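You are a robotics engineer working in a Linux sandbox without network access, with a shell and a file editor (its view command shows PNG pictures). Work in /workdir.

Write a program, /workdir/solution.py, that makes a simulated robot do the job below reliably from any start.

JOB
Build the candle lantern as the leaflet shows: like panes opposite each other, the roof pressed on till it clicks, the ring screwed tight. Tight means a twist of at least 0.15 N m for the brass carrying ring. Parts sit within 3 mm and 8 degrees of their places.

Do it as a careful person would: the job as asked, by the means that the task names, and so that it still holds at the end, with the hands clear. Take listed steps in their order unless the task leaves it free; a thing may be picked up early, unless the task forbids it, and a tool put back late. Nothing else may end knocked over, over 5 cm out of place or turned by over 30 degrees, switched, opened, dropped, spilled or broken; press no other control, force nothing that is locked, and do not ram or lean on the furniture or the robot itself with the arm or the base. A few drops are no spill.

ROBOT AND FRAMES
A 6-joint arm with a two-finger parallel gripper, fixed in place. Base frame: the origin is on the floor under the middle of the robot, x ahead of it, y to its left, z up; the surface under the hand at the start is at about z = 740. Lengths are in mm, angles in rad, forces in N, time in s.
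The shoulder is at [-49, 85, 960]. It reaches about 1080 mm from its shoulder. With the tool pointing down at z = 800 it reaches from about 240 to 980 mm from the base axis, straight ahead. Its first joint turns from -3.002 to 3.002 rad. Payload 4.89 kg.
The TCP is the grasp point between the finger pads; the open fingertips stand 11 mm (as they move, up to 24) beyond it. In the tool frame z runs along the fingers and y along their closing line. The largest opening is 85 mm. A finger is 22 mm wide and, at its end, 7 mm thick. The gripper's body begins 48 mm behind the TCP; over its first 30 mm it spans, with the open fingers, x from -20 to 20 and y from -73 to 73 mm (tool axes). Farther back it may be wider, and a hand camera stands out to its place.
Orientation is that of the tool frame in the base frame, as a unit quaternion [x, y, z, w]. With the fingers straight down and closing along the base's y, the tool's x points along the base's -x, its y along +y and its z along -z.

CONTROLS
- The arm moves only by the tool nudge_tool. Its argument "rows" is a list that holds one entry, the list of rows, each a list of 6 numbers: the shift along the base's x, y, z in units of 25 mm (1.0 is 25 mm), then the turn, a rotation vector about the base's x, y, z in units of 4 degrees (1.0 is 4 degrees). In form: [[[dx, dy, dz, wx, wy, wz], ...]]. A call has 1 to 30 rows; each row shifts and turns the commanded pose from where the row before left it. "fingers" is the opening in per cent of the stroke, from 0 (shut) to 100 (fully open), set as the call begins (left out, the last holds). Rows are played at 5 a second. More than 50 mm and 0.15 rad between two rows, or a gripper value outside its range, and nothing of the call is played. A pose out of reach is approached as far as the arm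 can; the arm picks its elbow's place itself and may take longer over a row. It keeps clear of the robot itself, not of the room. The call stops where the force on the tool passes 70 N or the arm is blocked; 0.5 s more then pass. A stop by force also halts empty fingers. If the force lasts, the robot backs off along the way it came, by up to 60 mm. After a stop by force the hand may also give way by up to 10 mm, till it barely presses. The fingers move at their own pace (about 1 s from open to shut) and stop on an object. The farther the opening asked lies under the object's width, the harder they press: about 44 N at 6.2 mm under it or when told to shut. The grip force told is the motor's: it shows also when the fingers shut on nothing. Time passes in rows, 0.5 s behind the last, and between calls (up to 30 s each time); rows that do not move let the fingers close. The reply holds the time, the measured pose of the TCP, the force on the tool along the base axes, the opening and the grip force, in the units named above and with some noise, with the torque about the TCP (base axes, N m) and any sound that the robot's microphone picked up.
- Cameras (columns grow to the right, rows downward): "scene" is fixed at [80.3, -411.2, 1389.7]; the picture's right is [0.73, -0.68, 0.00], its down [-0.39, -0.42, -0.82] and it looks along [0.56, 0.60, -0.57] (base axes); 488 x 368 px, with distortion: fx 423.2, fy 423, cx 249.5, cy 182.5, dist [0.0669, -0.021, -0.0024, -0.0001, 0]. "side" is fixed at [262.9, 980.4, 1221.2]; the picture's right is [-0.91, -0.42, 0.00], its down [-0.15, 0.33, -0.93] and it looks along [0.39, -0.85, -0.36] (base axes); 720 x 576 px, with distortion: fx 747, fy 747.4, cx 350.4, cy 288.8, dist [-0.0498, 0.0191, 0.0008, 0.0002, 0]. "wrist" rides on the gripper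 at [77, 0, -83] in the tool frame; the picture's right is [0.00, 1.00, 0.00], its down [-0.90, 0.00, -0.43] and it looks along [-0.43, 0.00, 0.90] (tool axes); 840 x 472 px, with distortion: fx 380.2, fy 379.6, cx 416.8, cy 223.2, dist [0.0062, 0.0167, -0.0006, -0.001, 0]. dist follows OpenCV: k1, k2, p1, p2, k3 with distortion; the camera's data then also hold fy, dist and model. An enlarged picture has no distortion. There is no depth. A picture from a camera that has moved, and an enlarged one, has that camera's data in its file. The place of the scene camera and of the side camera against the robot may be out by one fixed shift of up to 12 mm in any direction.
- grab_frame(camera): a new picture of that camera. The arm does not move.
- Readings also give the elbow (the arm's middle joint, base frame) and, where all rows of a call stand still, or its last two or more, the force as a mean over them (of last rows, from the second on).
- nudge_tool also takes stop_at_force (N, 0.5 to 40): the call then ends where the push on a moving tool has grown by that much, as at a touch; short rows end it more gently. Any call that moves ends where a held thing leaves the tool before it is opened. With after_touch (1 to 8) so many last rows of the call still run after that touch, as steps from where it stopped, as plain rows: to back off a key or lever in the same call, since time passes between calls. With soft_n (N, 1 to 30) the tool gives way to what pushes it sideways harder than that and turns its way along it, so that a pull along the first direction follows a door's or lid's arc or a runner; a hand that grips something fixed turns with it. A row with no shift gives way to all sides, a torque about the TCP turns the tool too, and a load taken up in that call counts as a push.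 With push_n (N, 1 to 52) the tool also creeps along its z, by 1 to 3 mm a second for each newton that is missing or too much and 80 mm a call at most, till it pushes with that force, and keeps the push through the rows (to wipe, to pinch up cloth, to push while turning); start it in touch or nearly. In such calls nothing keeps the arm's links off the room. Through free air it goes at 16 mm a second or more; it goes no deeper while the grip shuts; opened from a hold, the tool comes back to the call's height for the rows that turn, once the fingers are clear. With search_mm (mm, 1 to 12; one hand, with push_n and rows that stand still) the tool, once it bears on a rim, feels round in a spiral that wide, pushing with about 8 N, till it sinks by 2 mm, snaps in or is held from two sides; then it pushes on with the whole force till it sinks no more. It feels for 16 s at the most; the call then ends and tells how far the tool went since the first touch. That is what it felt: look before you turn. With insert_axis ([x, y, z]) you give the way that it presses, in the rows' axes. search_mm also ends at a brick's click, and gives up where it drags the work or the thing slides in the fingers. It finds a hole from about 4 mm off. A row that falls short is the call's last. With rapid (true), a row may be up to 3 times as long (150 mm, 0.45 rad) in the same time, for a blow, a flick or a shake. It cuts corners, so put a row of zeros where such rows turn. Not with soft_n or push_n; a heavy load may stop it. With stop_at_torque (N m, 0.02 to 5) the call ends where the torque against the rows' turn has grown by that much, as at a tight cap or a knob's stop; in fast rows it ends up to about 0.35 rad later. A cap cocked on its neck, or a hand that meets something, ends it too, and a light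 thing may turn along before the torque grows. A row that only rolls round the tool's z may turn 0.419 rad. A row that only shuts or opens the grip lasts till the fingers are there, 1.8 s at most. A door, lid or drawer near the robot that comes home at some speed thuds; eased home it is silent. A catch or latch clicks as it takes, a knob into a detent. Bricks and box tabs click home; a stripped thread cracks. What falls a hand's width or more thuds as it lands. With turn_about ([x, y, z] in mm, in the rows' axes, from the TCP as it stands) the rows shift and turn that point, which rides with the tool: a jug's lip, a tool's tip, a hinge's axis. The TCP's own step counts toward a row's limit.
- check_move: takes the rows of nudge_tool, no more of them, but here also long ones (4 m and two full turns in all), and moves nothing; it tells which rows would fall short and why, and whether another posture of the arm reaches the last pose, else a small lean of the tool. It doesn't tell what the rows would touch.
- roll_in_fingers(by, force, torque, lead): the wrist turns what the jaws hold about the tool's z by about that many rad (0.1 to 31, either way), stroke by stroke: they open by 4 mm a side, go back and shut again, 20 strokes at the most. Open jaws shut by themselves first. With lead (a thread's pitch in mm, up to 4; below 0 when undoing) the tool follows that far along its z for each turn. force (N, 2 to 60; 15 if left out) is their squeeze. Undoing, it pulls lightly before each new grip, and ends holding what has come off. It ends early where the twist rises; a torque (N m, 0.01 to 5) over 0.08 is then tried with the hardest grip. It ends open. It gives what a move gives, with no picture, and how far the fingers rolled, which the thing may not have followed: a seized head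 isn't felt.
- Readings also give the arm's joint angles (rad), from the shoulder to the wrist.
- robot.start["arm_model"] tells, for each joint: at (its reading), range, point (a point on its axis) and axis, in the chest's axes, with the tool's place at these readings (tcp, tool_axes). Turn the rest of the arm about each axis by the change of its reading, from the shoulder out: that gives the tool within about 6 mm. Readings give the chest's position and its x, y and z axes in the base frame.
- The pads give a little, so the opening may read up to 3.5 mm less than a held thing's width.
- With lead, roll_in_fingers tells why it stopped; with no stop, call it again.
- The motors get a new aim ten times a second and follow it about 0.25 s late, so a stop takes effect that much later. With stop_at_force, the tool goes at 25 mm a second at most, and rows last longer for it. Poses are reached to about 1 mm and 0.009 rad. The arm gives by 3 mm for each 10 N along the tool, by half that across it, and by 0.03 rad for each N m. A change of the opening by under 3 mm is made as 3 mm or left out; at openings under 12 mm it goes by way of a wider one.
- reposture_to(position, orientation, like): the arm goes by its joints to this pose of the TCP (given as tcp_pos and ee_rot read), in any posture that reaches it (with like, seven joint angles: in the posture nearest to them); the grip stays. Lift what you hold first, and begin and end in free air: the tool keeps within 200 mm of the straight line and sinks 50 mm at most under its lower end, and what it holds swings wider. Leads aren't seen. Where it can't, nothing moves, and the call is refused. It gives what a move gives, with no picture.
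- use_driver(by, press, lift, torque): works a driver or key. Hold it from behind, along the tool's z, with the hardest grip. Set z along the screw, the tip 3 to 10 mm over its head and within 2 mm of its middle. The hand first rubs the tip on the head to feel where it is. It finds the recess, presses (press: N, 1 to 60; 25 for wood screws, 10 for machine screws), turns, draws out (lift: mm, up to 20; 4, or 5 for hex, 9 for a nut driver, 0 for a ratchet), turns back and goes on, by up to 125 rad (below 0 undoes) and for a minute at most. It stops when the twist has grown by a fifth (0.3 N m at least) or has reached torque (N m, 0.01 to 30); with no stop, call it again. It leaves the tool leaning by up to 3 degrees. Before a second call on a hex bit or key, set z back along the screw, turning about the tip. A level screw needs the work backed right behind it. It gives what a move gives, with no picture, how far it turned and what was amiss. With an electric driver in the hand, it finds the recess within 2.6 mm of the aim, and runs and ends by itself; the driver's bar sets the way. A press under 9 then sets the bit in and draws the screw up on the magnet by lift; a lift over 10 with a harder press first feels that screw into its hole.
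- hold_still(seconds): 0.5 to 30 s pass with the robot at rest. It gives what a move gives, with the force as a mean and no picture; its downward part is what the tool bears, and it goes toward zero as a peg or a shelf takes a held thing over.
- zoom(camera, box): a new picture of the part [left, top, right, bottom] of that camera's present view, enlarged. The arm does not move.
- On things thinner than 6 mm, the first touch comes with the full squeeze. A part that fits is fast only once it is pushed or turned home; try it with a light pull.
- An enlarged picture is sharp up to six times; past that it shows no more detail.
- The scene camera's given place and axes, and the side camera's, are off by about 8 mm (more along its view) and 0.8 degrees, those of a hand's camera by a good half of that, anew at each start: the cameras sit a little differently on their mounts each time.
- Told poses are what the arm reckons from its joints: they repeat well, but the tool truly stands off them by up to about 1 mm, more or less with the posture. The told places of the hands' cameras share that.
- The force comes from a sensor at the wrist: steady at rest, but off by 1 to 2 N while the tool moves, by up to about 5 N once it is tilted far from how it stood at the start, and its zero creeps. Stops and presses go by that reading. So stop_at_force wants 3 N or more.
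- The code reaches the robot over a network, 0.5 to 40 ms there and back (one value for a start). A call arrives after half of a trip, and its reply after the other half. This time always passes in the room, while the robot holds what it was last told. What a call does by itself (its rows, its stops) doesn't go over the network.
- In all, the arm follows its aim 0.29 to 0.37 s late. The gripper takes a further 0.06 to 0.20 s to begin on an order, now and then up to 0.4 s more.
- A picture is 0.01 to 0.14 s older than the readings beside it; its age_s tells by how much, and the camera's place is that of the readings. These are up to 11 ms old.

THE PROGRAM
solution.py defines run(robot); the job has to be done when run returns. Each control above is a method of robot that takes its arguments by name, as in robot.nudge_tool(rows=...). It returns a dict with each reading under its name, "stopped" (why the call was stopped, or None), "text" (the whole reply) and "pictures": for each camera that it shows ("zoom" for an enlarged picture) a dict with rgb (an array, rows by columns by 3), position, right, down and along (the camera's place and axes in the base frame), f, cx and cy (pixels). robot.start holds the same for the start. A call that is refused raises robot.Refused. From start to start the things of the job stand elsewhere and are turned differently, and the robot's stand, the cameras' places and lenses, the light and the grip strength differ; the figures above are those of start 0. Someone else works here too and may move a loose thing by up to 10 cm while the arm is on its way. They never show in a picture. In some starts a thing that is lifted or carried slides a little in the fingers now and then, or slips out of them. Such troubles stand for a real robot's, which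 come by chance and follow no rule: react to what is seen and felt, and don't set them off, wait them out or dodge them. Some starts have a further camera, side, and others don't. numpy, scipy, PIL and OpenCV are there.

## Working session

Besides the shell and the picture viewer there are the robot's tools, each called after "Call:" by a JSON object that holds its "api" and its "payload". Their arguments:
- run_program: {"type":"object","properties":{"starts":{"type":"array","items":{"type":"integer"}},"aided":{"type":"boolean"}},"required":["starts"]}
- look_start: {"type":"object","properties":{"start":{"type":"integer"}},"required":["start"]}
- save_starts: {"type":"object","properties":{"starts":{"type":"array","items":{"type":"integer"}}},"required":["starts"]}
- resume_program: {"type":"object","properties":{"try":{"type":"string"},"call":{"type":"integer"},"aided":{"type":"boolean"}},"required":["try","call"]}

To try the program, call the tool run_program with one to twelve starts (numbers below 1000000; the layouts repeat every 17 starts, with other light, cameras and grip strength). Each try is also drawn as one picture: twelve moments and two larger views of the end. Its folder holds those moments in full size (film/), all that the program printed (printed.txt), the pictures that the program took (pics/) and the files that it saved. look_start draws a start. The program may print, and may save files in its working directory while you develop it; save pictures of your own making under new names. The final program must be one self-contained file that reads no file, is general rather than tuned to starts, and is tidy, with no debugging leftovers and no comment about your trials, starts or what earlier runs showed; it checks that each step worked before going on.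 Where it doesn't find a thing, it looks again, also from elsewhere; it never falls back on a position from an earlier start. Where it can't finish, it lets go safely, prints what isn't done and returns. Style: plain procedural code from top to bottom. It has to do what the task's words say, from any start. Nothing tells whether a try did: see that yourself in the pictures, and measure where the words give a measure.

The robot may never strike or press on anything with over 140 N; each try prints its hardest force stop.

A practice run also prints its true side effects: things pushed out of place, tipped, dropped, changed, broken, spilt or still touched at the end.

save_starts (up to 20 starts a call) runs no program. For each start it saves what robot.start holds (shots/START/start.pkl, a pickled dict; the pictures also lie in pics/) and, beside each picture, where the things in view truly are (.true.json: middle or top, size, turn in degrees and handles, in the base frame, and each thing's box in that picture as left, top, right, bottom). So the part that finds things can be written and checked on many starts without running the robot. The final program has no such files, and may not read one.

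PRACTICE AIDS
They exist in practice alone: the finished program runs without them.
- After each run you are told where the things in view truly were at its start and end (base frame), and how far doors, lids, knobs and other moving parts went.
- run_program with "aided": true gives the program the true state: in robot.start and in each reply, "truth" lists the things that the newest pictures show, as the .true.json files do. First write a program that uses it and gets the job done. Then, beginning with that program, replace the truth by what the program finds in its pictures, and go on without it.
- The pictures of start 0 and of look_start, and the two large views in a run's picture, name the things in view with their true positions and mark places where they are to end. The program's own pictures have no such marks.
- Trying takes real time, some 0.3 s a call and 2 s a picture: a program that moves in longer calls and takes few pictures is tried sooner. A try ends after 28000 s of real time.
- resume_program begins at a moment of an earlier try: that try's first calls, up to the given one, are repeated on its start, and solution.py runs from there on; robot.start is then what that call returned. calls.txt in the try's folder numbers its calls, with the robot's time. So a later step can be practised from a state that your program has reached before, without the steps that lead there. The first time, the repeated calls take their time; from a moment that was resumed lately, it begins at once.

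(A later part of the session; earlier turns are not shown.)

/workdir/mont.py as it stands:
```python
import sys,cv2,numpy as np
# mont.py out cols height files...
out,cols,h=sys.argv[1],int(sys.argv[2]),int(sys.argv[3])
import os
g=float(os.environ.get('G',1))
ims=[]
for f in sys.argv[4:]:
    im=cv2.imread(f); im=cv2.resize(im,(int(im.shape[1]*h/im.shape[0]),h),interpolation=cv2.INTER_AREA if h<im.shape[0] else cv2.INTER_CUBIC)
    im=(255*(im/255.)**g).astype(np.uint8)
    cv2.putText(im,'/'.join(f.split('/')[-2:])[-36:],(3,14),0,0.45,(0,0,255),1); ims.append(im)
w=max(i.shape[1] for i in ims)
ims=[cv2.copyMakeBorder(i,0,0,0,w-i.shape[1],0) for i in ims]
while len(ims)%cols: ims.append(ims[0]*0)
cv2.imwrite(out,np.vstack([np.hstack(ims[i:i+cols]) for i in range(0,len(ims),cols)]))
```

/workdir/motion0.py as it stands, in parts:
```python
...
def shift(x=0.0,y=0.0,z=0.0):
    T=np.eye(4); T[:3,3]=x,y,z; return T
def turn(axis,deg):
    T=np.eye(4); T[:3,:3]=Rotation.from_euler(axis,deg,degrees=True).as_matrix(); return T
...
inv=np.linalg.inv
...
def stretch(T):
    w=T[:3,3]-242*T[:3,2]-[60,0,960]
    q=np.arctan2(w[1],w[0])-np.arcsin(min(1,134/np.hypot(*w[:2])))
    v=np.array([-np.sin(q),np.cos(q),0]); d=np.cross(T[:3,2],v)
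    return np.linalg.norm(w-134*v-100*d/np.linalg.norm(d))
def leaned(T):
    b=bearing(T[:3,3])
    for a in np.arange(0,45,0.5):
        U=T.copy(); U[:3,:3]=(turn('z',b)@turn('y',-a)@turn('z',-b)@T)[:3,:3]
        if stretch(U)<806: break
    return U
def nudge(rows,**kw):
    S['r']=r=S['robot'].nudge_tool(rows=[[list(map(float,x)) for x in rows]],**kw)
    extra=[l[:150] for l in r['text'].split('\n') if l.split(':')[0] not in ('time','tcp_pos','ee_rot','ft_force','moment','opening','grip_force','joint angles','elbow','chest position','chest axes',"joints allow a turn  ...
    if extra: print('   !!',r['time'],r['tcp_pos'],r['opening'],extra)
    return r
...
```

Call:
{"api": "run_program", "payload": {"starts": [1,2,3,4,5,6], "aided": true}}

```text
start 1: the program ran to its end; ended at 252 s after 199 calls; force stops 0; side effects: none; picture: runs/011_start1/film.png
truly, at the start (base frame, mm): cast lantern frame middle [784.0, 224.0, 801.0], turned 113.0 degrees; brass candle cup middle [707.0, -33.0, 760.0], turned 124.0 degrees; beeswax candle middle [724.0, 338.0, 768.0], turned 153.0 degrees; amber glass pane middle [779.0, 424.0, 800.0], turned 8.0 degrees; green glass pane middle [768.0, 504.0, 800.0], turned 8.0 degrees; amber glass pane middle [774.0, 464.0, 800.0], turned 8.0 degrees; green glass pane middle [763.0, 543.0, 800.0], turned 8.0 degrees; chimney cowl middle [598.0, 54.0, 747.0], turned 178.0 degrees; copper lantern roof middle [540.0, 244.0, 780.0], turned 59.0 degrees; brass carrying ring middle [624.0, 433.0, 747.0], turned 60.0 degrees
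truly, at the end (base frame, mm): cast lantern frame middle [784.0, 224.0, 801.0], turned 113.0 degrees; brass candle cup middle [784.0, 224.0, 774.0], turned 151.0 degrees; beeswax candle middle [784.0, 224.0, 806.0], turned 148.0 degrees; amber glass pane middle [740.0, 206.0, 806.0], turned -67.0 degrees; green glass pane middle [803.0, 181.0, 806.0], turned 23.0 degrees; amber glass pane middle [827.0, 243.0, 806.0], turned -67.0 degrees; green glass pane middle [765.0, 267.0, 806.0], turned 23.0 degrees; chimney cowl middle [785.0, 224.0, 919.0], turned -165.0 degrees; copper lantern roof middle [784.0, 224.0, 894.0], turned 23.0 degrees; brass carrying ring middle [624.0, 433.0, 747.0], turned 60.0 degrees; lantern leaflet middle [1029.0, 251.0, 873.0], turned -79.0 degrees; slotted pane rack middle [771.0, 484.0, 752.0], turned 8.0 degrees
cup lean 0
   grip 13.4 [-0.5  0.3 30.4] tilt 0 tooltilt 0 op 30.7 [708.0, -33.0, 760.0]
   up 16.8 [-0.5  0.2 30.3] tilt 0 tooltilt 0 op 30.7 [707.0, -33.0, 980.0]
   over 25.0 [-0.7 -0.3 30.5] tilt 0 tooltilt 0 op 30.7 [784.0, 224.0, 790.0]
   seat -0.1
beeswax lean 0
   grip 40.9 [-0.  -0.1 27.5] tilt 0 tooltilt 0 op 21.4 [724.0, 338.0, 768.0]
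   up 44.5 [ 0.3  0.3 27.9] tilt 0 tooltilt 0 op 21.4 [723.0, 338.0, 982.0]
   over 51.9 [ 0.4 -0.4 27.6] tilt 0 tooltilt 0 op 21.4 [784.0, 224.0, 827.0]
   seat -0.8
amber lean 0
   grip 68.5 [-0.2  0.2 56.1] tilt 0 tooltilt 0 op 2.6 [779.0, 424.0, 800.0]
   up 71.8 [-0.1  0.5 56.5] tilt 0 tooltilt 0 op 2.6 [779.0, 424.0, 953.0]
   over 81.1 [-0.6 -0.7 56.3] tilt 0 tooltilt 0 op 2.6 [740.0, 205.0, 918.0]
   seat -0.5
amber lean 0
   grip 102.9 [-0.3  0.1 56.4] tilt 0 tooltilt 0 op 2.6 [774.0, 464.0, 800.0]
   up 106.0 [-0.7  0.1 56.7] tilt 0 tooltilt 0 op 2.6 [775.0, 464.0, 953.0]
   over 115.3 [ 0.1 -0.5 56.1] tilt 0 tooltilt 0 op 2.6 [827.0, 242.0, 918.0]
   seat 0.0
green lean 0
   grip 137.1 [ 0.2  0.  56.1] tilt 0 tooltilt 0 op 2.6 [768.0, 504.0, 800.0]
   up 140.3 [-0.1 -0.2 56.2] tilt 2 tooltilt 2 op 2.6 [770.0, 505.0, 954.0]
   over 148.1 [-0.6  0.4 56. ] tilt 0 tooltilt 0 op 2.6 [803.0, 182.0, 919.0]
   seat -0.2
green lean 0
   grip 171.5 [ 0.1 -0.6 56.4] tilt 0 tooltilt 0 op 2.6 [763.0, 543.0, 800.0]
   up 174.6 [ 0.5  0.7 56. ] tilt 6 tooltilt 6 op 2.6 [767.0, 547.0, 954.0]
   over 182.0 [ 0.2 -0.2 56.2] tilt 1 tooltilt 0 op 2.6 [765.0, 267.0, 919.0]
   seat -0.1
roof lean 0
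   grip 205.5 [-1.1  0.2 20. ] tilt 0 tooltilt 0 op 38.0 [540.0, 244.0, 780.0]
   up 208.8 [-1.1 -0.1 20.3] tilt 1 tooltilt 0 op 38.0 [540.0, 245.0, 990.0]
   over 216.7 [-0.5  0.1 20.4] tilt 1 tooltilt 0 op 38.0 [784.0, 224.0, 906.0]
   seat 1.4
   !! 224.1 [783.7, 224.1, 914.1] 38.0 ['heard: snap']
   snap 35
cowl lean 0
   grip 238.6 [-0.7 -0.3 14.9] tilt 0 tooltilt 0 op 53.1 [598.0, 54.0, 747.0]
   up 242.1 [-0.5  0.3 15.8] tilt 0 tooltilt 0 op 53.1 [599.0, 54.0, 994.0]
   over 246.6 [-1.2 -0.3 15.7] tilt 1 tooltilt 0 op 53.1 [785.0, 224.0, 944.0]
   seat 0.5

start 2: the program crashed; ended at 98 s after 90 calls; force stops 0; side effects: lantern pane3 is still touched; picture: runs/011_start2/film.png
truly, at the start (base frame, mm): cast lantern frame middle [628.0, 220.0, 801.0], turned -1.0 degrees; brass candle cup middle [836.0, 253.0, 760.0], turned 169.0 degrees; beeswax candle middle [650.0, -49.0, 768.0], turned -167.0 degrees; amber glass pane middle [783.0, 386.0, 800.0], turned -31.0 degrees; green glass pane middle [824.0, 454.0, 800.0], turned -31.0 degrees; amber glass pane middle [804.0, 420.0, 800.0], turned -31.0 degrees; green glass pane middle [845.0, 488.0, 800.0], turned -31.0 degrees; chimney cowl middle [617.0, 58.0, 747.0], turned -29.0 degrees; copper lantern roof middle [899.0, 81.0, 780.0], turned -104.0 degrees; brass carrying ring middle [631.0, 531.0, 747.0], turned 65.0 degrees
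truly, at the end (base frame, mm): cast lantern frame middle [628.0, 220.0, 801.0], turned -1.0 degrees; brass candle cup middle [628.0, 220.0, 774.0], turned 145.0 degrees; beeswax candle middle [625.0, 218.0, 807.0], turned -160.0 degrees; amber glass pane middle [652.0, 238.0, 796.0], turned 43.0 degrees; green glass pane middle [824.0, 454.0, 800.0], turned -31.0 degrees; amber glass pane middle [804.0, 420.0, 800.0], turned -31.0 degrees; green glass pane middle [845.0, 488.0, 800.0], turned -31.0 degrees; chimney cowl middle [617.0, 58.0, 747.0], turned -29.0 degrees; copper lantern roof middle [899.0, 81.0, 780.0], turned -104.0 degrees; brass carrying ring middle [631.0, 531.0, 747.0], turned 65.0 degrees; slotted pane rack middle [814.0, 437.0, 752.0], turned -31.0 degrees; lantern leaflet middle [1038.0, 407.0, 873.0], turned -91.0 degrees
cup lean 0
   grip 8.6 [66.7 42.9 31.2] tilt 0 tooltilt 0 op 0.0 [759.0, 273.0, 760.0]
   up 12.0 [ 68.2  42.5 249.7] tilt 0 tooltilt 0 op 0.0 [759.0, 273.0, 760.0]
cup lean 0
   grip 21.4 [-0.8  0.  30.7] tilt 0 tooltilt 0 op 30.8 [760.0, 273.0, 760.0]
   up 24.8 [ 0.2 -0.1 30.3] tilt 1 tooltilt 0 op 30.8 [759.0, 273.0, 980.0]
   over 32.9 [-0.8 -0.2 30.7] tilt 1 tooltilt 1 op 30.8 [629.0, 220.0, 790.0]
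   seat -0.0
beeswax lean 0
   grip 49.2 [ 0.2  0.2 28. ] tilt 1 tooltilt 0 op 22.0 [650.0, -49.0, 768.0]
   up 52.8 [-0.2  0.1 28.3] tilt 1 tooltilt 0 op 22.0 [650.0, -49.0, 982.0]
   over 59.0 [-0.4  0.2 28.3] tilt 1 tooltilt 0 op 22.0 [628.0, 220.0, 826.0]
   seat -0.1
amber lean 0
   grip 75.9 [ 1.   0.  55.4] tilt 0 tooltilt 1 op 2.8 [783.0, 386.0, 800.0]
   up 79.2 [ 1.   0.1 56. ] tilt 1 tooltilt 0 op 2.8 [782.0, 387.0, 954.0]
   over 85.9 [ 1.1  0.3 55.3] tilt 1 tooltilt 0 op 2.8 [628.0, 267.0, 919.0]
   seat 106.5
amber lean 0
solution.py:58: RuntimeWarning: invalid value encountered in arccos
  t=L[0]; T=tool(); print('  ',tag,S['r']['time'],np.round((inv(T)@np.r_[t['centre'],1])[:3],1),'tilt',t['tilt'],'tooltilt',round(np.degrees(np.arccos(-T[2,2]))),'op',S['r']['opening'],t['centre'])
Traceback (most recent call last):
  File "solution.py", line 82, in run
    move(shift(z=30)@P@G); fine(P@G); grip(0); rel('grip',name)
                                               ~~~^^^^^^^^^^^^^
  File "solution.py", line 58, in rel
    t=L[0]; T=tool(); print('  ',tag,S['r']['time'],np.round((inv(T)@np.r_[t['centre'],1])[:3],1),'tilt',t['tilt'],'tooltilt',round(np.degrees(np.arccos(-T[2,2]))),'op',S['r']['opening'],t['centre'])
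                                                                                                                              ~~~~~^^^^^^^^^^^^^^^^^^^^^^^^^^^^^^^^
ValueError: cannot convert float NaN to integer

start 3: the program ran to its end; ended at 249 s after 185 calls; force stops 0; side effects: none; picture: runs/011_start3/film.png
truly, at the start (base frame, mm): cast lantern frame middle [706.0, 419.0, 801.0], turned -2.0 degrees; brass candle cup middle [582.0, 118.0, 760.0], turned 152.0 degrees; beeswax candle middle [654.0, 19.0, 768.0], turned -85.0 degrees; amber glass pane middle [589.0, 551.0, 800.0], turned -22.0 degrees; green glass pane middle [619.0, 625.0, 800.0], turned -22.0 degrees; amber glass pane middle [604.0, 588.0, 800.0], turned -22.0 degrees; green glass pane middle [635.0, 662.0, 800.0], turned -22.0 degrees; chimney cowl middle [563.0, 284.0, 747.0], turned -173.0 degrees; copper lantern roof middle [575.0, -87.0, 780.0], turned 110.0 degrees; brass carrying ring middle [536.0, 359.0, 747.0], turned -34.0 degrees; slotted pane rack middle [612.0, 606.0, 752.0], turned -22.0 degrees
truly, at the end (base frame, mm): cast lantern frame middle [706.0, 419.0, 801.0], turned -2.0 degrees; brass candle cup middle [706.0, 419.0, 774.0], turned 136.0 degrees; beeswax candle middle [707.0, 419.0, 806.0], turned -89.0 degrees; amber glass pane middle [707.0, 466.0, 806.0], turned -2.0 degrees; green glass pane middle [659.0, 420.0, 806.0], turned 88.0 degrees; amber glass pane middle [705.0, 372.0, 806.0], turned -2.0 degrees; green glass pane middle [753.0, 417.0, 806.0], turned 88.0 degrees; chimney cowl middle [706.0, 419.0, 919.0], turned 155.0 degrees; copper lantern roof middle [706.0, 419.0, 894.0], turned 88.0 degrees; brass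 carrying ring middle [536.0, 359.0, 747.0], turned -34.0 degrees; slotted pane rack middle [612.0, 606.0, 752.0], turned -22.0 degrees; lantern leaflet middle [948.0, 238.0, 873.0], turned -106.0 degrees
cup lean 0
   grip 8.2 [ 0.4 -0.7 31. ] tilt 0 tooltilt 0 op 30.4 [582.0, 117.0, 760.0]
   up 11.6 [ 0.7  0.1 31.5] tilt 0 tooltilt 0 op 30.4 [581.0, 118.0, 979.0]
   over 20.4 [-0.1 -0.2 30.5] tilt 0 tooltilt 0 op 30.4 [706.0, 419.0, 790.0]
   seat 0.6
beeswax lean 0
   grip 38.8 [-0.2 -0.3 29.2] tilt 0 tooltilt 0 op 22.1 [654.0, 19.0, 768.0]
   up 42.1 [-0.4 -0.4 28.7] tilt 1 tooltilt 0 op 22.1 [654.0, 19.0, 981.0]
   over 51.2 [ 0.2 -0.5 28.8] tilt 1 tooltilt 1 op 22.1 [706.0, 419.0, 825.0]
   seat 1.0
amber lean 0
   grip 67.4 [-0.6  0.2 56.3] tilt 0 tooltilt 0 op 2.7 [589.0, 551.0, 800.0]
   up 70.8 [-1.2 -0.  56.5] tilt 0 tooltilt 0 op 2.7 [590.0, 550.0, 954.0]
   over 74.9 [-1.3  0.2 56.3] tilt 0 tooltilt 0 op 2.7 [709.0, 466.0, 918.0]
   seat -0.2
amber lean 0
   grip 95.6 [-0.   0.  56.2] tilt 0 tooltilt 0 op 2.7 [604.0, 588.0, 800.0]
   up 99.0 [ 0.3  0.5 56.3] tilt 1 tooltilt 0 op 2.7 [604.0, 589.0, 954.0]
   over 103.4 [-0.2  0.3 56.2] tilt 0 tooltilt 0 op 2.7 [705.0, 372.0, 918.0]
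   seat -0.2
green lean 0
   grip 126.5 [ 0.   0.1 56.7] tilt 0 tooltilt 0 op 2.7 [619.0, 625.0, 800.0]
   up 129.6 [-0.6  0.5 56.1] tilt 0 tooltilt 0 op 2.7 [619.0, 625.0, 954.0]
   over 139.8 [-0.  -0.4 56.7] tilt 0 tooltilt 0 op 2.7 [659.0, 421.0, 918.0]
   seat 0.3
green lean 0
   grip 166.5 [ 0.1 -0.1 56.3] tilt 0 tooltilt 0 op 2.7 [635.0, 662.0, 800.0]
   up 169.9 [-0.1  0.5 55.8] tilt 3 tooltilt 3 op 2.7 [637.0, 665.0, 954.0]
   over 179.0 [ 1.2 -0.3 56.7] tilt 0 tooltilt 0 op 2.7 [753.0, 416.0, 918.0]
   seat 0.1
roof lean 0
   grip 201.8 [ 0.  -0.5 19.9] tilt 0 tooltilt 0 op 38.0 [575.0, -87.0, 780.0]
   up 205.1 [-0.4 -0.5 19.6] tilt 0 tooltilt 0 op 38.0 [575.0, -87.0, 990.0]
   over 212.5 [-0.6  0.1 20.1] tilt 0 tooltilt 0 op 38.0 [707.0, 419.0, 906.0]
   seat 1.6
   !! 220.1 [704.8, 419.2, 914.2] 38.0 ['heard: snap']
   snap 35
cowl lean 0
   grip 233.0 [ 0.5 -0.3 14.4] tilt 0 tooltilt 0 op 53.5 [563.0, 284.0, 747.0]
   up 236.7 [ 0.  -0.9 14.8] tilt 0 tooltilt 0 op 53.5 [563.0, 283.0, 995.0]
   over 242.5 [ 0.  -0.4 15. ] tilt 0 tooltilt 0 op 53.5 [706.0, 419.0, 945.0]
   seat -0.0

start 4: the program ran to its end; ended at 281 s after 213 calls; force stops 0; side effects: none; picture: runs/011_start4/film.png
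truly, at the start (base frame, mm): cast lantern frame middle [519.0, 573.0, 801.0], turned -69.0 degrees; brass candle cup middle [803.0, 328.0, 760.0], turned -139.0 degrees; beeswax candle middle [750.0, 40.0, 768.0], turned 15.0 degrees; amber glass pane middle [706.0, 558.0, 800.0], turned 12.0 degrees; green glass pane middle [690.0, 636.0, 800.0], turned 12.0 degrees; amber glass pane middle [698.0, 597.0, 800.0], turned 12.0 degrees; green glass pane middle [681.0, 675.0, 800.0], turned 12.0 degrees; chimney cowl middle [631.0, 15.0, 747.0], turned -43.0 degrees; copper lantern roof middle [574.0, 305.0, 780.0], turned -172.0 degrees; brass carrying ring middle [561.0, 722.0, 747.0], turned 76.0 degrees
truly, at the end (base frame, mm): cast lantern frame middle [519.0, 573.0, 801.0], turned -69.0 degrees; brass candle cup middle [519.0, 573.0, 774.0], turned -162.0 degrees; beeswax candle middle [519.0, 573.0, 806.0], turned 32.0 degrees; amber glass pane middle [563.0, 590.0, 806.0], turned 111.0 degrees; green glass pane middle [503.0, 617.0, 806.0], turned 21.0 degrees; amber glass pane middle [476.0, 556.0, 806.0], turned 111.0 degrees; green glass pane middle [536.0, 530.0, 806.0], turned 21.0 degrees; chimney cowl middle [519.0, 572.0, 919.0], turned -23.0 degrees; copper lantern roof middle [519.0, 573.0, 894.0], turned -159.0 degrees; brass carrying ring middle [561.0, 722.0, 747.0], turned 76.0 degrees; slotted pane rack middle [694.0, 616.0, 752.0], turned 12.0 degrees
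 -5.6 249.9] tilt 0 tooltilt 0 op 0.0 [819.0, 311.0, 760.0]
cup lean 0
   grip 32.8 [ 0.4 -0.3 30.5] tilt 0 tooltilt 0 op 30.8 [819.0, 311.0, 760.0]
   up 36.5 [ 0.1 -0.  30.4] tilt 0 tooltilt 0 op 30.8 [819.0, 311.0, 979.0]
   over 43.6 [ 0.6  0.1 30.9] tilt 0 tooltilt 0 op 30.8 [518.0, 573.0, 790.0]
   seat 0.2
beeswax lean 0
   grip 61.6 [ 0.4  0.1 28.3] tilt 1 tooltilt 0 op 21.6 [749.0, 40.0, 768.0]
   up 65.0 [ 0.  -0.2 27.9] tilt 0 tooltilt 0 op 21.6 [750.0, 40.0, 982.0]
   over 75.2 [-0.2  0.1 31.6] tilt 0 tooltilt 0 op 21.6 [520.0, 573.0, 822.0]
   seat 3.3
amber lean 0
   grip 88.5 [-0.7 -0.1 56.6] tilt 0 tooltilt 0 op 2.8 [707.0, 558.0, 800.0]
   up 91.8 [-0.2 -0.4 56.7] tilt 0 tooltilt 0 op 2.8 [706.0, 558.0, 953.0]
   over 99.4 [ 0.   0.3 56.3] tilt 0 tooltilt 0 op 2.8 [563.0, 590.0, 918.0]
   seat 6.0
amber lean 0
   grip 125.5 [ 0.2  0.2 57.1] tilt 0 tooltilt 0 op 2.8 [698.0, 597.0, 800.0]
   up 128.8 [-0.5 -0.1 57.4] tilt 2 tooltilt 3 op 2.8 [700.0, 599.0, 953.0]
   over 137.5 [ 0.3  0.2 56.5] tilt 0 tooltilt 0 op 2.8 [475.0, 556.0, 918.0]
   seat 0.6
green lean 0
   grip 161.8 [ 0.5  0.1 56.7] tilt 0 tooltilt 0 op 2.8 [690.0, 636.0, 800.0]
   up 165.0 [ 0.9 -0.2 56.3] tilt 7 tooltilt 7 op 2.8 [694.0, 640.0, 954.0]
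   over 172.6 [ 0.8  0.3 56.7] tilt 0 tooltilt 0 op 2.8 [502.0, 617.0, 918.0]
   seat 0.5
green lean 6
   grip 192.6 [ 3.8  0.1 56.4] tilt 0 tooltilt 6 op 2.8 [681.0, 675.0, 800.0]
   up 195.9 [ 3.9  0.3 56.4] tilt 7 tooltilt 12 op 2.8 [686.0, 680.0, 954.0]
   over 203.6 [ 3.2 -0.3 55.8] tilt 1 tooltilt 6 op 2.8 [537.0, 530.0, 919.0]
   seat -0.1
roof lean 0
   grip 223.9 [-0.  -0.2 20.5] tilt 0 tooltilt 0 op 38.0 [574.0, 305.0, 780.0]
   !! 227.2 [573.9, 304.5, 1010.1] 0.0 ['heard: thud', 'stopped in row 6: the held thing left the tool; the commanded pose is now the measured one']
   up 227.2 [ -0.5   5.8 230.1] tilt 0 tooltilt 0 op 0.0 [575.0, 310.0, 780.0]
roof lean 0
   grip 235.3 [-0.1  0.2 19.8] tilt 0 tooltilt 0 op 38.0 [575.0, 310.0, 780.0]
   up 238.9 [ 0.3  0.1 20.2] tilt 0 tooltilt 0 op 38.0 [575.0, 310.0, 990.0]
   over 244.1 [-0.5 -0.5 19.8] tilt 0 tooltilt 0 op 38.0 [520.0, 573.0, 906.0]
   seat 1.4
   !! 250.0 [518.7, 573.0, 914.1] 38.0 ['heard: snap']
   snap 25
cowl lean 0
   grip 264.8 [-0.1 -0.2 14.8] tilt 0 tooltilt 0 op 52.4 [631.0, 15.0, 747.0]
   up 268.6 [-0.2 -0.7 15. ] tilt 0 tooltilt 0 op 52.4 [631.0, 15.0, 995.0]
   over 275.0 [-0.1  0.1 14.7] tilt 0 tooltilt 0 op 52.4 [519.0, 573.0, 945.0]
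   seat 0.2

start 5: the program ran to its end; ended at 249 s after 178 calls; force stops 0; side effects: none; picture: runs/011_start5/film.png
truly, at the start (base frame, mm): cast lantern frame middle [613.0, 278.0, 801.0], turned -72.0 degrees; brass candle cup middle [720.0, 80.0, 760.0], turned -34.0 degrees; beeswax candle middle [433.0, 287.0, 768.0], turned 65.0 degrees; amber glass pane middle [804.0, 454.0, 800.0], turned 8.0 degrees; green glass pane middle [793.0, 534.0, 800.0], turned 8.0 degrees; amber glass pane middle [799.0, 494.0, 800.0], turned 8.0 degrees; green glass pane middle [787.0, 573.0, 800.0], turned 8.0 degrees; chimney cowl middle [527.0, 119.0, 747.0], turned -42.0 degrees; copper lantern roof middle [664.0, -49.0, 780.0], turned -82.0 degrees; brass carrying ring middle [600.0, 491.0, 747.0], turned 140.0 degrees
truly, at the end (base frame, mm): cast lantern frame middle [613.0, 278.0, 801.0], turned -72.0 degrees; brass candle cup middle [613.0, 278.0, 774.0], turned -24.0 degrees; beeswax candle middle [613.0, 278.0, 806.0], turned 45.0 degrees; amber glass pane middle [658.0, 293.0, 806.0], turned 108.0 degrees; green glass pane middle [598.0, 322.0, 806.0], turned 18.0 degrees; amber glass pane middle [568.0, 263.0, 806.0], turned 108.0 degrees; green glass pane middle [629.0, 233.0, 806.0], turned 18.0 degrees; chimney cowl middle [614.0, 278.0, 919.0], turned -39.0 degrees; copper lantern roof middle [613.0, 278.0, 894.0], turned -71.0 degrees; brass carrying ring middle [600.0, 491.0, 747.0], turned 140.0 degrees; slotted pane rack middle [796.0, 514.0, 752.0], turned 8.0 degrees; lantern leaflet middle [998.0, 251.0, 873.0], turned -91.0 degrees
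cup lean 0
   grip 13.8 [ 0.1 -0.3 30.4] tilt 0 tooltilt 0 op 30.4 [720.0, 80.0, 760.0]
   up 17.5 [-0.3  0.3 29.7] tilt 0 tooltilt 0 op 30.4 [720.0, 80.0, 980.0]
   over 23.9 [-0.2 -0.1 29.9] tilt 0 tooltilt 0 op 30.4 [613.0, 278.0, 791.0]
   seat -0.3
beeswax lean 0
   grip 41.2 [-0.1  0.2 28.2] tilt 0 tooltilt 0 op 22.1 [433.0, 287.0, 768.0]
   up 44.9 [-0.3  0.2 28.3] tilt 0 tooltilt 0 op 22.1 [433.0, 288.0, 983.0]
   over 49.7 [-0.3  0.1 28.4] tilt 0 tooltilt 0 op 22.1 [613.0, 278.0, 826.0]
   seat 0.1
amber lean 0
   grip 63.8 [ 0.1  0.1 56.2] tilt 0 tooltilt 0 op 2.6 [804.0, 454.0, 800.0]
   up 67.3 [-0.1  0.1 56. ] tilt 2 tooltilt 2 op 2.6 [806.0, 455.0, 954.0]
   over 74.9 [-0.1 -0.5 56.1] tilt 0 tooltilt 0 op 2.6 [658.0, 293.0, 918.0]
   seat -0.2
amber lean 0
   grip 98.4 [ 0.2  0.2 56.8] tilt 0 tooltilt 0 op 2.6 [799.0, 494.0, 800.0]
   up 101.7 [ 0.5  0.1 56.9] tilt 6 tooltilt 6 op 2.6 [804.0, 497.0, 954.0]
   over 109.3 [ 0.4 -0.3 56.6] tilt 0 tooltilt 0 op 2.6 [569.0, 263.0, 918.0]
   seat 0.3
green lean 4
   grip 136.2 [ 3.1 -0.3 55.4] tilt 0 tooltilt 4 op 2.6 [793.0, 534.0, 800.0]
   up 139.8 [ 2.9  0.5 55.8] tilt 6 tooltilt 9 op 2.6 [797.0, 538.0, 955.0]
   over 148.0 [ 3.1 -0.1 55.6] tilt 0 tooltilt 4 op 2.6 [598.0, 323.0, 918.0]
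   seat -0.6
green lean 8
   grip 168.6 [ 5.3  0.1 56. ] tilt 0 tooltilt 8 op 2.6 [787.0, 573.0, 800.0]
   up 172.0 [ 4.5 -0.4 56.2] tilt 7 tooltilt 14 op 2.6 [793.0, 577.0, 954.0]
   over 178.4 [ 4.6 -0.5 56.1] tilt 0 tooltilt 8 op 2.6 [629.0, 233.0, 918.0]
   seat -0.1
roof lean 0
   grip 199.8 [-0.   0.2 20.1] tilt 0 tooltilt 0 op 38.0 [664.0, -49.0, 780.0]
   up 203.2 [-0.1 -0.3 20.1] tilt 0 tooltilt 0 op 38.0 [664.0, -49.0, 990.0]
   over 208.7 [ 0.  -0.  19.9] tilt 0 tooltilt 0 op 38.0 [613.0, 278.0, 906.0]
   seat 1.4
   !! 218.3 [613.6, 277.9, 912.8] 38.0 ['heard: snap']
   snap 45
cowl lean 0
   grip 233.4 [-0.5  0.6 15.2] tilt 0 tooltilt 0 op 54.1 [527.0, 119.0, 747.0]
   up 237.1 [-0.9 -0.5 16. ] tilt 0 tooltilt 0 op 54.1 [528.0, 119.0, 994.0]
   over 242.5 [-0.9 -0.3 15.7] tilt 0 tooltilt 0 op 54.1 [614.0, 278.0, 944.0]
   seat 0.6

start 6: the program ran to its end; ended at 264 s after 197 calls; force stops 0; side effects: none; picture: runs/011_start6/film.png
truly, at the start (base frame, mm): cast lantern frame middle [560.0, 246.0, 801.0], turned 0.0 degrees; brass candle cup middle [778.0, 295.0, 760.0], turned -108.0 degrees; beeswax candle middle [648.0, 287.0, 768.0], turned -78.0 degrees; amber glass pane middle [750.0, 447.0, 800.0], turned -22.0 degrees; green glass pane middle [780.0, 521.0, 800.0], turned -22.0 degrees; amber glass pane middle [765.0, 484.0, 800.0], turned -22.0 degrees; green glass pane middle [795.0, 558.0, 800.0], turned -22.0 degrees; chimney cowl middle [602.0, -48.0, 747.0], turned 17.0 degrees; copper lantern roof middle [834.0, 45.0, 780.0], turned -94.0 degrees; brass carrying ring middle [620.0, 420.0, 747.0], turned 156.0 degrees
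truly, at the end (base frame, mm): cast lantern frame middle [560.0, 246.0, 801.0], turned 0.0 degrees; brass candle cup middle [560.0, 246.0, 774.0], turned -131.0 degrees; beeswax candle middle [561.0, 246.0, 806.0], turned -104.0 degrees; amber glass pane middle [560.0, 294.0, 806.0], turned 0.0 degrees; green glass pane middle [513.0, 246.0, 806.0], turned 90.0 degrees; amber glass pane middle [560.0, 199.0, 806.0], turned 0.0 degrees; green glass pane middle [607.0, 246.0, 806.0], turned 90.0 degrees; chimney cowl middle [559.0, 247.0, 919.0], turned 15.0 degrees; copper lantern roof middle [560.0, 246.0, 894.0], turned -90.0 degrees; brass carrying ring middle [620.0, 420.0, 747.0], turned 156.0 degrees; slotted pane rack middle [772.0, 503.0, 752.0], turned -22.0 degrees
cup lean 0
   grip 9.1 [-0.1  0.5 30.6] tilt 0 tooltilt 0 op 30.4 [778.0, 296.0, 760.0]
   up 12.7 [ 0.1 -0.1 31.1] tilt 0 tooltilt 0 op 30.4 [778.0, 295.0, 979.0]
   over 17.7 [-0.  -0.1 31.2] tilt 0 tooltilt 0 op 30.4 [560.0, 246.0, 789.0]
   seat 0.1
beeswax lean 0
   grip 31.5 [-0.2 -0.2 27.9] tilt 0 tooltilt 0 op 21.7 [648.0, 287.0, 768.0]
   up 35.1 [-0.3  0.1 28.3] tilt 0 tooltilt 0 op 21.7 [648.0, 288.0, 982.0]
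   over 43.1 [-0.3  0.4 27.7] tilt 0 tooltilt 0 op 21.7 [561.0, 246.0, 826.0]
   seat -0.2
amber lean 0
   grip 56.4 [ 0.3  0.7 56.3] tilt 0 tooltilt 0 op 2.8 [750.0, 448.0, 800.0]
   up 59.8 [ 0.3  0.1 55.8] tilt 0 tooltilt 0 op 2.8 [749.0, 447.0, 954.0]
   over 67.5 [ 0.5 -0.1 56. ] tilt 0 tooltilt 0 op 2.8 [559.0, 292.0, 918.0]
   seat -0.1
amber lean 0
   grip 87.5 [-0.  -0.1 56.8] tilt 0 tooltilt 0 op 2.8 [765.0, 484.0, 800.0]
   up 90.7 [ 0.  -0.2 56.5] tilt 0 tooltilt 0 op 2.8 [765.0, 484.0, 953.0]
   over 98.7 [ 0.4  0.2 56.5] tilt 0 tooltilt 0 op 2.8 [559.0, 199.0, 918.0]
   seat 0.4
green lean 0
   grip 119.4 [ 0.2  0.3 56.6] tilt 0 tooltilt 0 op 2.8 [780.0, 521.0, 800.0]
   up 122.5 [ 0.2 -0.2 56.3] tilt 6 tooltilt 6 op 2.8 [784.0, 524.0, 954.0]
   over 133.8 [ 0.8 -0.1 56.7] tilt 0 tooltilt 0 op 2.8 [513.0, 245.0, 918.0]
   seat 0.2
green lean 12
   grip 158.4 [ 8.1 -0.5 55.5] tilt 0 tooltilt 12 op 2.8 [795.0, 558.0, 800.0]
   up 161.8 [ 8.   0.6 55.2] tilt 7 tooltilt 17 op 2.8 [800.0, 562.0, 956.0]
   over 173.0 [ 8.3 -0.3 55.6] tilt 1 tooltilt 12 op 2.8 [608.0, 246.0, 918.0]
   seat -0.1
roof lean 0
   grip 197.3 [ 0.2  0.1 20.1] tilt 0 tooltilt 0 op 38.1 [834.0, 45.0, 780.0]
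   up 200.7 [ 0.7 -0.4 19.9] tilt 0 tooltilt 0 op 38.1 [833.0, 45.0, 990.0]
   over 207.0 [ 0.3  0.  20.2] tilt 0 tooltilt 0 op 38.1 [560.0, 246.0, 906.0]
   seat 1.5
   !! 214.5 [560.4, 246.2, 914.2] 38.1 ['heard: snap']
   snap 35
cowl lean 0
   grip 233.8 [-25.3  18.9  17.2] tilt 0 tooltilt 2 op 19.2 [630.0, -37.0, 746.0]
   up 237.6 [-27.4  25.4 264. ] tilt 0 tooltilt 0 op 0.0 [632.0, -25.0, 747.0]
cowl lean 0
   grip 248.4 [ 0.9 -0.6 14.6] tilt 0 tooltilt 0 op 52.5 [632.0, -25.0, 747.0]
   up 252.2 [ 0.9 -0.4 14.9] tilt 0 tooltilt 0 op 52.5 [631.0, -25.0, 995.0]
   over 258.1 [ 0.7  0.5 15. ] tilt 0 tooltilt 0 op 52.5 [559.0, 247.0, 945.0]
   seat 4.5
```

```bash
cd /workdir; cp solution.py aided4.py
cat > vis0.py <<'E'
from motion0 import *
from scipy.optimize import least_squares
from scipy.ndimage import gaussian_filter1d
import json
def load(f):
    if f.endswith('pkl'): c=pickle.load(open(f,'rb'))
    else: c=json.load(open(f[:-3]+'json')); c['rgb']=cv2.imread(f)[...,::-1].copy()
    K=np.array([[c['f'],0,c['cx']],[0,c.get('fy',c['f']),c['cy']],[0,0,1]]); rgb=c['rgb']
    if 'dist' in c: rgb=cv2.undistort(rgb,K,np.array(c['dist']))
    T=shift(*c['position']); T[:3,:3]=Rotation.from_matrix(np.c_[c['right'],c['down'],c['along']]).as_matrix()
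    return dict(rgb=rgb,K=K,told=T,pose=T,smooth=cv2.GaussianBlur(rgb.astype(np.float32),(0,0),0.8))
def twist(v):
    T=shift(*v[:3]); T[:3,:3]=Rotation.from_rotvec(v[3:6],degrees=True).as_matrix(); return T
def apply(T,P): return P@T[:3,:3].T+T[:3,3]
def project(K,T,P):
    q=apply(T,P)@K.T; return q[...,:2]/np.maximum(q[...,2:],1)
def lathe(*prof,n=32):
    a=np.arange(n)*2*np.pi/n
    return np.vstack([np.c_[r*np.cos(a),r*np.sin(a),np.full(n,z)] for r,z in prof])
def stack(*levels): return np.array([(x,y,z) for x0,x1,y0,y1,z in levels for x in (x0,x1) for y in (y0,y1)],float)
def square(*levels): return stack(*[(-h,h,-h,h,z) for h,z in levels])
BALL=lathe(*[(np.cos(a),np.sin(a)) for a in np.radians(np.arange(-90,91,22.5))],n=16)
def rounded(P,r): return (P[:,None]+r*BALL).reshape(-1,3)
def m_frame(g):
    h,r,z0,z1,o,i,top,ch=g
    post=[stack((43.5,o,43.5,o,14),(43.5,o,43.5,o,ch),(45.5,o-1,45.5,o-1,top)),stack((49,o,i,45.5,14),(49,o,i,45.5,ch),(51,o-.5,i,45.5,top)),stack((i,45.5,49,o,14),(i,45.5,49,o,ch),(i,45.5,51,o-.5,top)),stack((i,45,i,45,14),(i,45,i,45,ch),(i,43,i,43,top))]
    return [rounded(square((h-r,z0+r),(h-r,z1-r)),r)]+[apply(turn('z',a),p) for a in (0,90,180,270) for p in post]
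def m_cup(g):
    r0,z0,r1,z1,rf,z2,z3,r2,top=g
    return [lathe((r0,0),(r0,z0),(r1,z1)),lathe((r1,z1),(rf,z2),(rf,z3)),lathe((r2,z3),(r2,top))]
def m_candle(g):
    r0,z0,r,z1,r1,top=g; return [lathe((r0,0),(r,z0),(r,z1),(r1,top))]
def m_cowl(g):
    r,z,r1,top=g; return [lathe((r,0),(r,z),(r1,top))]
def m_roof(g):
    h,z,h1,z1,r,z2,top=g; return [square((h,0),(h,z),(h1,z1)),lathe((r,z1),(r,z2)),lathe((3,z2),(3,top-1),(2,top))]
def m_ring(g):
    r0,r1,z1,r2,z2,R,r,zc=g
    a=np.radians(np.arange(0,361,15)); c=np.c_[R*np.cos(a),0*a,zc+R*np.sin(a)]
    return [lathe((r0,0),(r1,z1),(r2,z2))]+[rounded(c[k:k+2],r) for k in range(len(c)-1)]
def outline(view,model,T,gap=5):
    M=inv(view['pose'])@T; H,W=view['rgb'].shape[:2]; mask=np.zeros((H,W),np.uint8); I=[];J=[];off=0
    V=np.vstack(model); uv=project(view['K'],M,V)
    for p in model:
        h=off+cv2.convexHull(uv[off:off+len(p)].astype(np.float32),returnPoints=False)[:,0]; off+=len(p)
        cv2.fillConvexPoly(mask,np.round(uv[h]*16).astype(np.int32),1,shift=4); I+=list(h); J+=list(np.roll(h,-1))
    I=np.array(I);J=np.array(J); d=uv[J]-uv[I]; L=np.linalg.norm(d,axis=1); cum=np.r_[0,np.cumsum(L)]
    s=np.arange(gap/2,cum[-1],gap); k=np.searchsorted(cum,s)-1; t=((s-cum[k])/L[k])[:,None]
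    p=uv[I[k]]+t*d[k]; n=np.c_[d[k,1],-d[k,0]]/L[k,None]
    if 'hide' in view: mask|=view['hide']
    q=np.round(p+2*n).astype(int); ok=(q[:,0]>5)&(q[:,0]<W-5)&(q[:,1]>5)&(q[:,1]<H-5); ok[ok]=mask[q[ok,1],q[ok,0]]==0
    return I[k][ok],J[k][ok],t[ok],p[ok],n[ok]
def edges(view,p,n,reach,like):
    s=np.arange(-reach-4,reach+5.0); q=(p[:,None]+s[None,:,None]*n[:,None]).astype(np.float32)
    prof=cv2.remap(view['smooth'],q[...,0],q[...,1],cv2.INTER_LINEAR,borderMode=cv2.BORDER_REPLICATE)
    g=np.linalg.norm(np.gradient(prof,axis=1),axis=2); m=like(prof)
    sc=(g*(0.05+np.roll(m,3,1))*(1.15-np.roll(m,-3,1))*np.exp(-0.5*(s/reach)**2))*((g>=np.roll(g,1,1))&(g>=np.roll(g,-1,1)))
    k=4+sc[:,4:-4].argmax(1); a=np.arange(len(k)); l,c,r=g[a,k-1],g[a,k],g[a,k+1]
    return s[k]+np.clip(0.5*(l-r)/np.minimum(l-2*c+r,-1e-3),-1,1), sc[a,k]
def dark(c): return (c.max(-1)<110)*1.0
def warm(c): return (np.log((c[...,0]+10)/(c[...,2]+10))>0.42)*1.0
def draw(view,model,T,res=None):
    im=(255*(view['rgb'][...,::-1]/255.)**0.7).astype(np.uint8).copy(); p=outline(view,model,T)[3]
    for u in p: cv2.circle(im,tuple(np.round(u*16).astype(int)),12,(255,0,255),-1,cv2.LINE_AA,4)
    return im
E
cat > t2.py <<'E'
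from vis0 import *
np.set_printoptions(precision=2,suppress=True,linewidth=150)
D='runs/003_start0/'
def joint(views,mk,g,T,E,like,gfree,Efree,Tfree=(0,1,5),reaches=(6,4,2,1,.6,.5),camfree=False):
    g=np.array(g,float); g0=g.copy(); Es=[np.eye(4) for v in views]
    for it,re in enumerate(reaches):
        C=[]
        for v,e in zip(views,Es):
            v['pose']=v['told']@(e if v.get('fixed') else E)
            I,J,t,p,n=outline(v,mk(g),T); sc=v['K'][0,0]/(inv(v['pose'])@T)[2,3]
            d,w=edges(v,p,n,max(3,int(re*sc*(3 if v.get('fixed') and it<2 else 1))),like); ok=w>3; C.append((I[ok],J[ok],t[ok],(p+d[:,None]*n)[ok],n[ok],sc))
        def un(x):
            a=np.zeros(6); a[list(Tfree)]=x[:len(Tfree)]; x=x[len(Tfree):]
            gg=g.copy(); 
            if it>=2: gg[gfree]+=x[6:6+len(gfree)]
            y=x[6+len(gfree):].reshape(-1,4)
            return T@twist(a),E@twist(x[:6]*Efree),gg,[e@twist(np.r_[k[:3],0,0,k[3]]) for e,k in zip(Es,y)]
        def res(x):
            T1,E1,g1,E2=un(x); V=np.vstack(mk(g1)); out=[]
            for v,e,(I,J,t,q,n,sc) in zip(views,E2,C):
                out.append(((project(v['K'],inv(v['told']@(e if v.get('fixed') else E1))@T1,V[I]*(1-t)+V[J]*t)-q)*n).sum(1)/sc)
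            return np.concatenate(out+[x*0.02,(g1-g0)*0.02])
        o=least_squares(res,np.zeros(len(Tfree)+6+len(gfree)+4*len(views)),loss='cauchy',f_scale=re/4,max_nfev=15)
        T,E,g,Es=un(o.x)
    print(mk.__name__,'T',T[:3,3],Rotation.from_matrix(T[:3,:3]).as_euler('ZXY',degrees=True),'g',g,'med',np.median(abs(o.fun)).round(3),'E',E[:3,3],Rotation.from_matrix(E[:3,:3]).as_rotvec(degrees=True))
    return T,E,g,Es
if __name__=='__main__':
    views=[load(D+f'framez{k}.pkl') for k in range(4)]
    T,E,g,_=joint(views,m_frame,[58,2.5,2,14,53,39,122,116],shift(567,228,740)@turn('z',38),np.eye(4),dark,[],1)
    views+=[load(D+f'post{k}.pkl') for k in range(3)]+[dict(load(D+'side_frame.pkl'),fixed=1)]
    T,E,g,Es=joint(views,m_frame,g,T,E,dark,[0,1,2,3,4,5,6,7],1,reaches=(3,2,1,1,.6,.5))
    pickle.dump((E,Es[-1]),open('E0.pkl','wb'))
    ims=[draw(v,m_frame(g),T) for v in (views[0],views[-1])]
    for n,mk,g,T,like,fr in [('cup',m_cup,[15.5,4,12,15,21,21.5,24,15.4,40],shift(800,-142,740),warm,(0,1)),('candle',m_candle,[10,1,11,52,7,56],shift(688,-37,740),warm,(0,1)),('cowl',m_cowl,[27,8,7,13],shift(535,-133,740),dark,(0,1)),('roof',m_roof,[60,9,21,36,19,58,80],shift(783,116,740)@turn('z',27),warm,(0,1,5)),('ring',m_ring,[10.5,8.5,12,4.5,16,16,3,28],shift(798,300,747)@turn('z',-21)@turn('x',99)@shift(z=-23.5),warm,range(6))]:
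        views=[load(D+f'{n}z{k}.pkl') for k in range(2)]+[dict(load(D+f'side_{n}.pkl'),fixed=1)]*(n!='ring')
        if n!='ring': views[-1]['told']=views[-1]['told']@Es[-1]
        T,_,g,_=joint(views,mk,g,T,E,like,list(range(len(g))),0,fr,reaches=(2,1.5,2,1.5,1,.6,.4))
        ims.append(draw(views[-1],mk(g),T))
    for k,im in enumerate(ims): cv2.imwrite(f'v/g{k}.png',im)
E
time python3 t2.py; python3 mont.py v/a.png 4 330 v/g?.png
```

```text
m_frame T [567.2  228.02 740.  ] [37.31  0.    0.  ] g [ 58.    2.5   2.   14.   53.   39.  122.  116. ] med 0.12 E [ 3.52  3.01 -0.25] [-0.26 -0.46  0.92]Traceback (most recent call last):
  File "/workdir/t2.py", line 30, in <module>
    views+=[load(D+f'post{k}.pkl') for k in range(3)]+[dict(load(D+'side_frame.pkl'),fixed=1)]
                                                            ~~~~^^^^^^^^^^^^^^^^^^^^
  File "/workdir/vis0.py", line 6, in load
    if f.endswith('pkl'): c=pickle.load(open(f,'rb'))
                                        ~~~~^^^^^^^^
FileNotFoundError: [Errno 2] No such file or directory: 'runs/003_start0/side_frame.pkl'

real	0m1.125s
user	0m1.796s
sys	0m0.104s
[ WARN:0@0.005] global loadsave.cpp:275 findDecoder imread_('v/g?.png'): can't open/read file: check file path/integrity
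Traceback (most recent call last):
  File "/workdir/mont.py", line 8, in <module>
    im=cv2.imread(f); im=cv2.resize(im,(int(im.shape[1]*h/im.shape[0]),h),interpolation=cv2.INTER_AREA if h<im.shape[0] else cv2.INTER_CUBIC)
                                            ^^^^^^^^
AttributeError: 'NoneType' object has no attribute 'shape'
```

View /workdir/v/a.png

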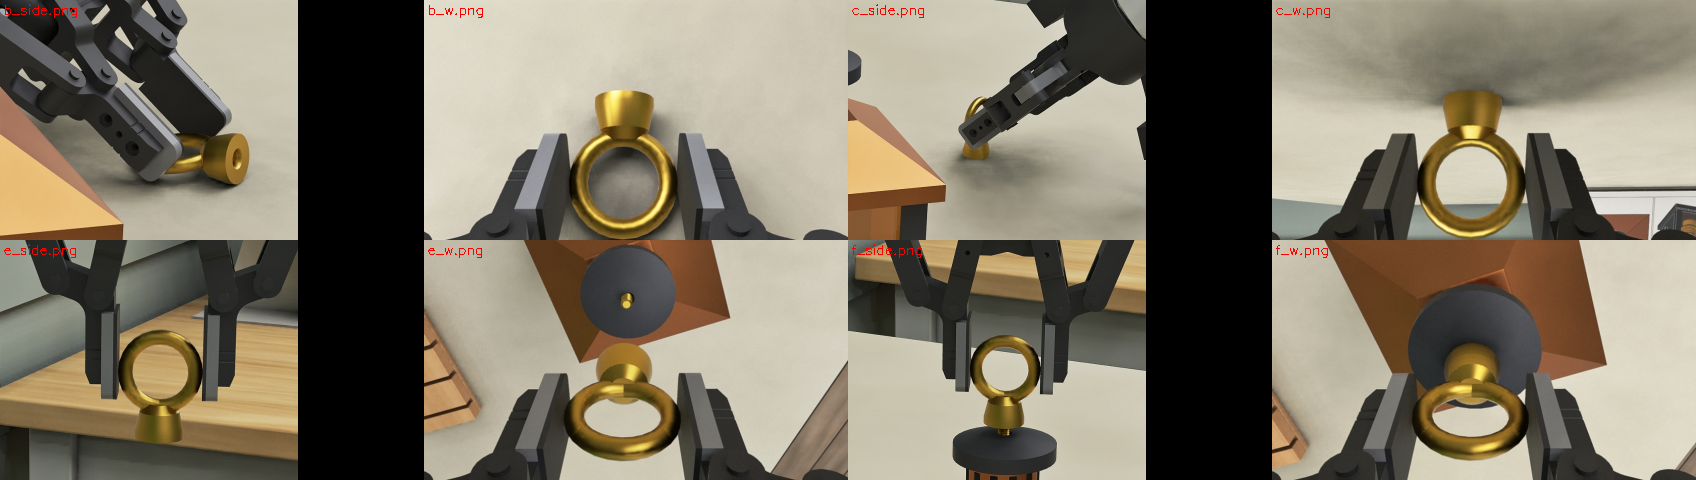

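```bash
cd /workdir; sed -i "s#load(D+'side_frame.pkl')#load('runs/002_start0/side_frame.pkl')#; s#load(D+f'side_{n}.pkl')#load(f'runs/002_start0/side_{n}.pkl')#" t2.py; rm v/a.png; time python3 t2.py && python3 mont.py v/a.png 4 330 v/g?.png
```

```text
m_frame T [567.2  228.02 740.  ] [37.31  0.    0.  ] g [ 58.    2.5   2.   14.   53.   39.  122.  116. ] med 0.12 E [ 3.52  3.01 -0.25] [-0.26 -0.46  0.92]
m_frame T [567.17 228.04 740.  ] [38.  0.  0.] g [ 57.95   2.56  -6.4    7.72  53.08  39.11 116.5  110.54] med 0.067 E [2.42 0.51 4.88] [-0.24 -0.13  0.27]
m_cup T [ 800.   -141.69  740.  ] [-0.  0.  0.] g [14.81  3.45 11.57 15.93 20.92 19.08 15.27 14.48 37.55] med 0.04 E [2.42 0.51 4.88] [-0.24 -0.13  0.27]
m_candle T [688.13 -36.88 740.  ] [-0.  0.  0.] g [13.93  0.75 10.65 47.92  6.8  51.92] med 0.051 E [2.42 0.51 4.88] [-0.24 -0.13  0.27]
m_cowl T [ 535.23 -131.97  740.  ] [-0.  0.  0.] g [27.89  0.24  5.23  9.47] med 0.109 E [2.42 0.51 4.88] [-0.24 -0.13  0.27]
m_roof T [783.1 116.  740. ] [26.94  0.    0.  ] g [60.07  4.25 21.18 36.23 18.43 58.04 79.94] med 0.054 E [2.42 0.51 4.88] [-0.24 -0.13  0.27]
m_ring T [806.86 322.11 745.31] [ 158.47   79.74 -179.53] g [10.7   7.49 10.45  8.28 13.54 15.06  3.09 28.51] med 0.092 E [2.42 0.51 4.88] [-0.24 -0.13  0.27]
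real	0m6.498s
user	0m12.079s
sys	0m0.092s
```

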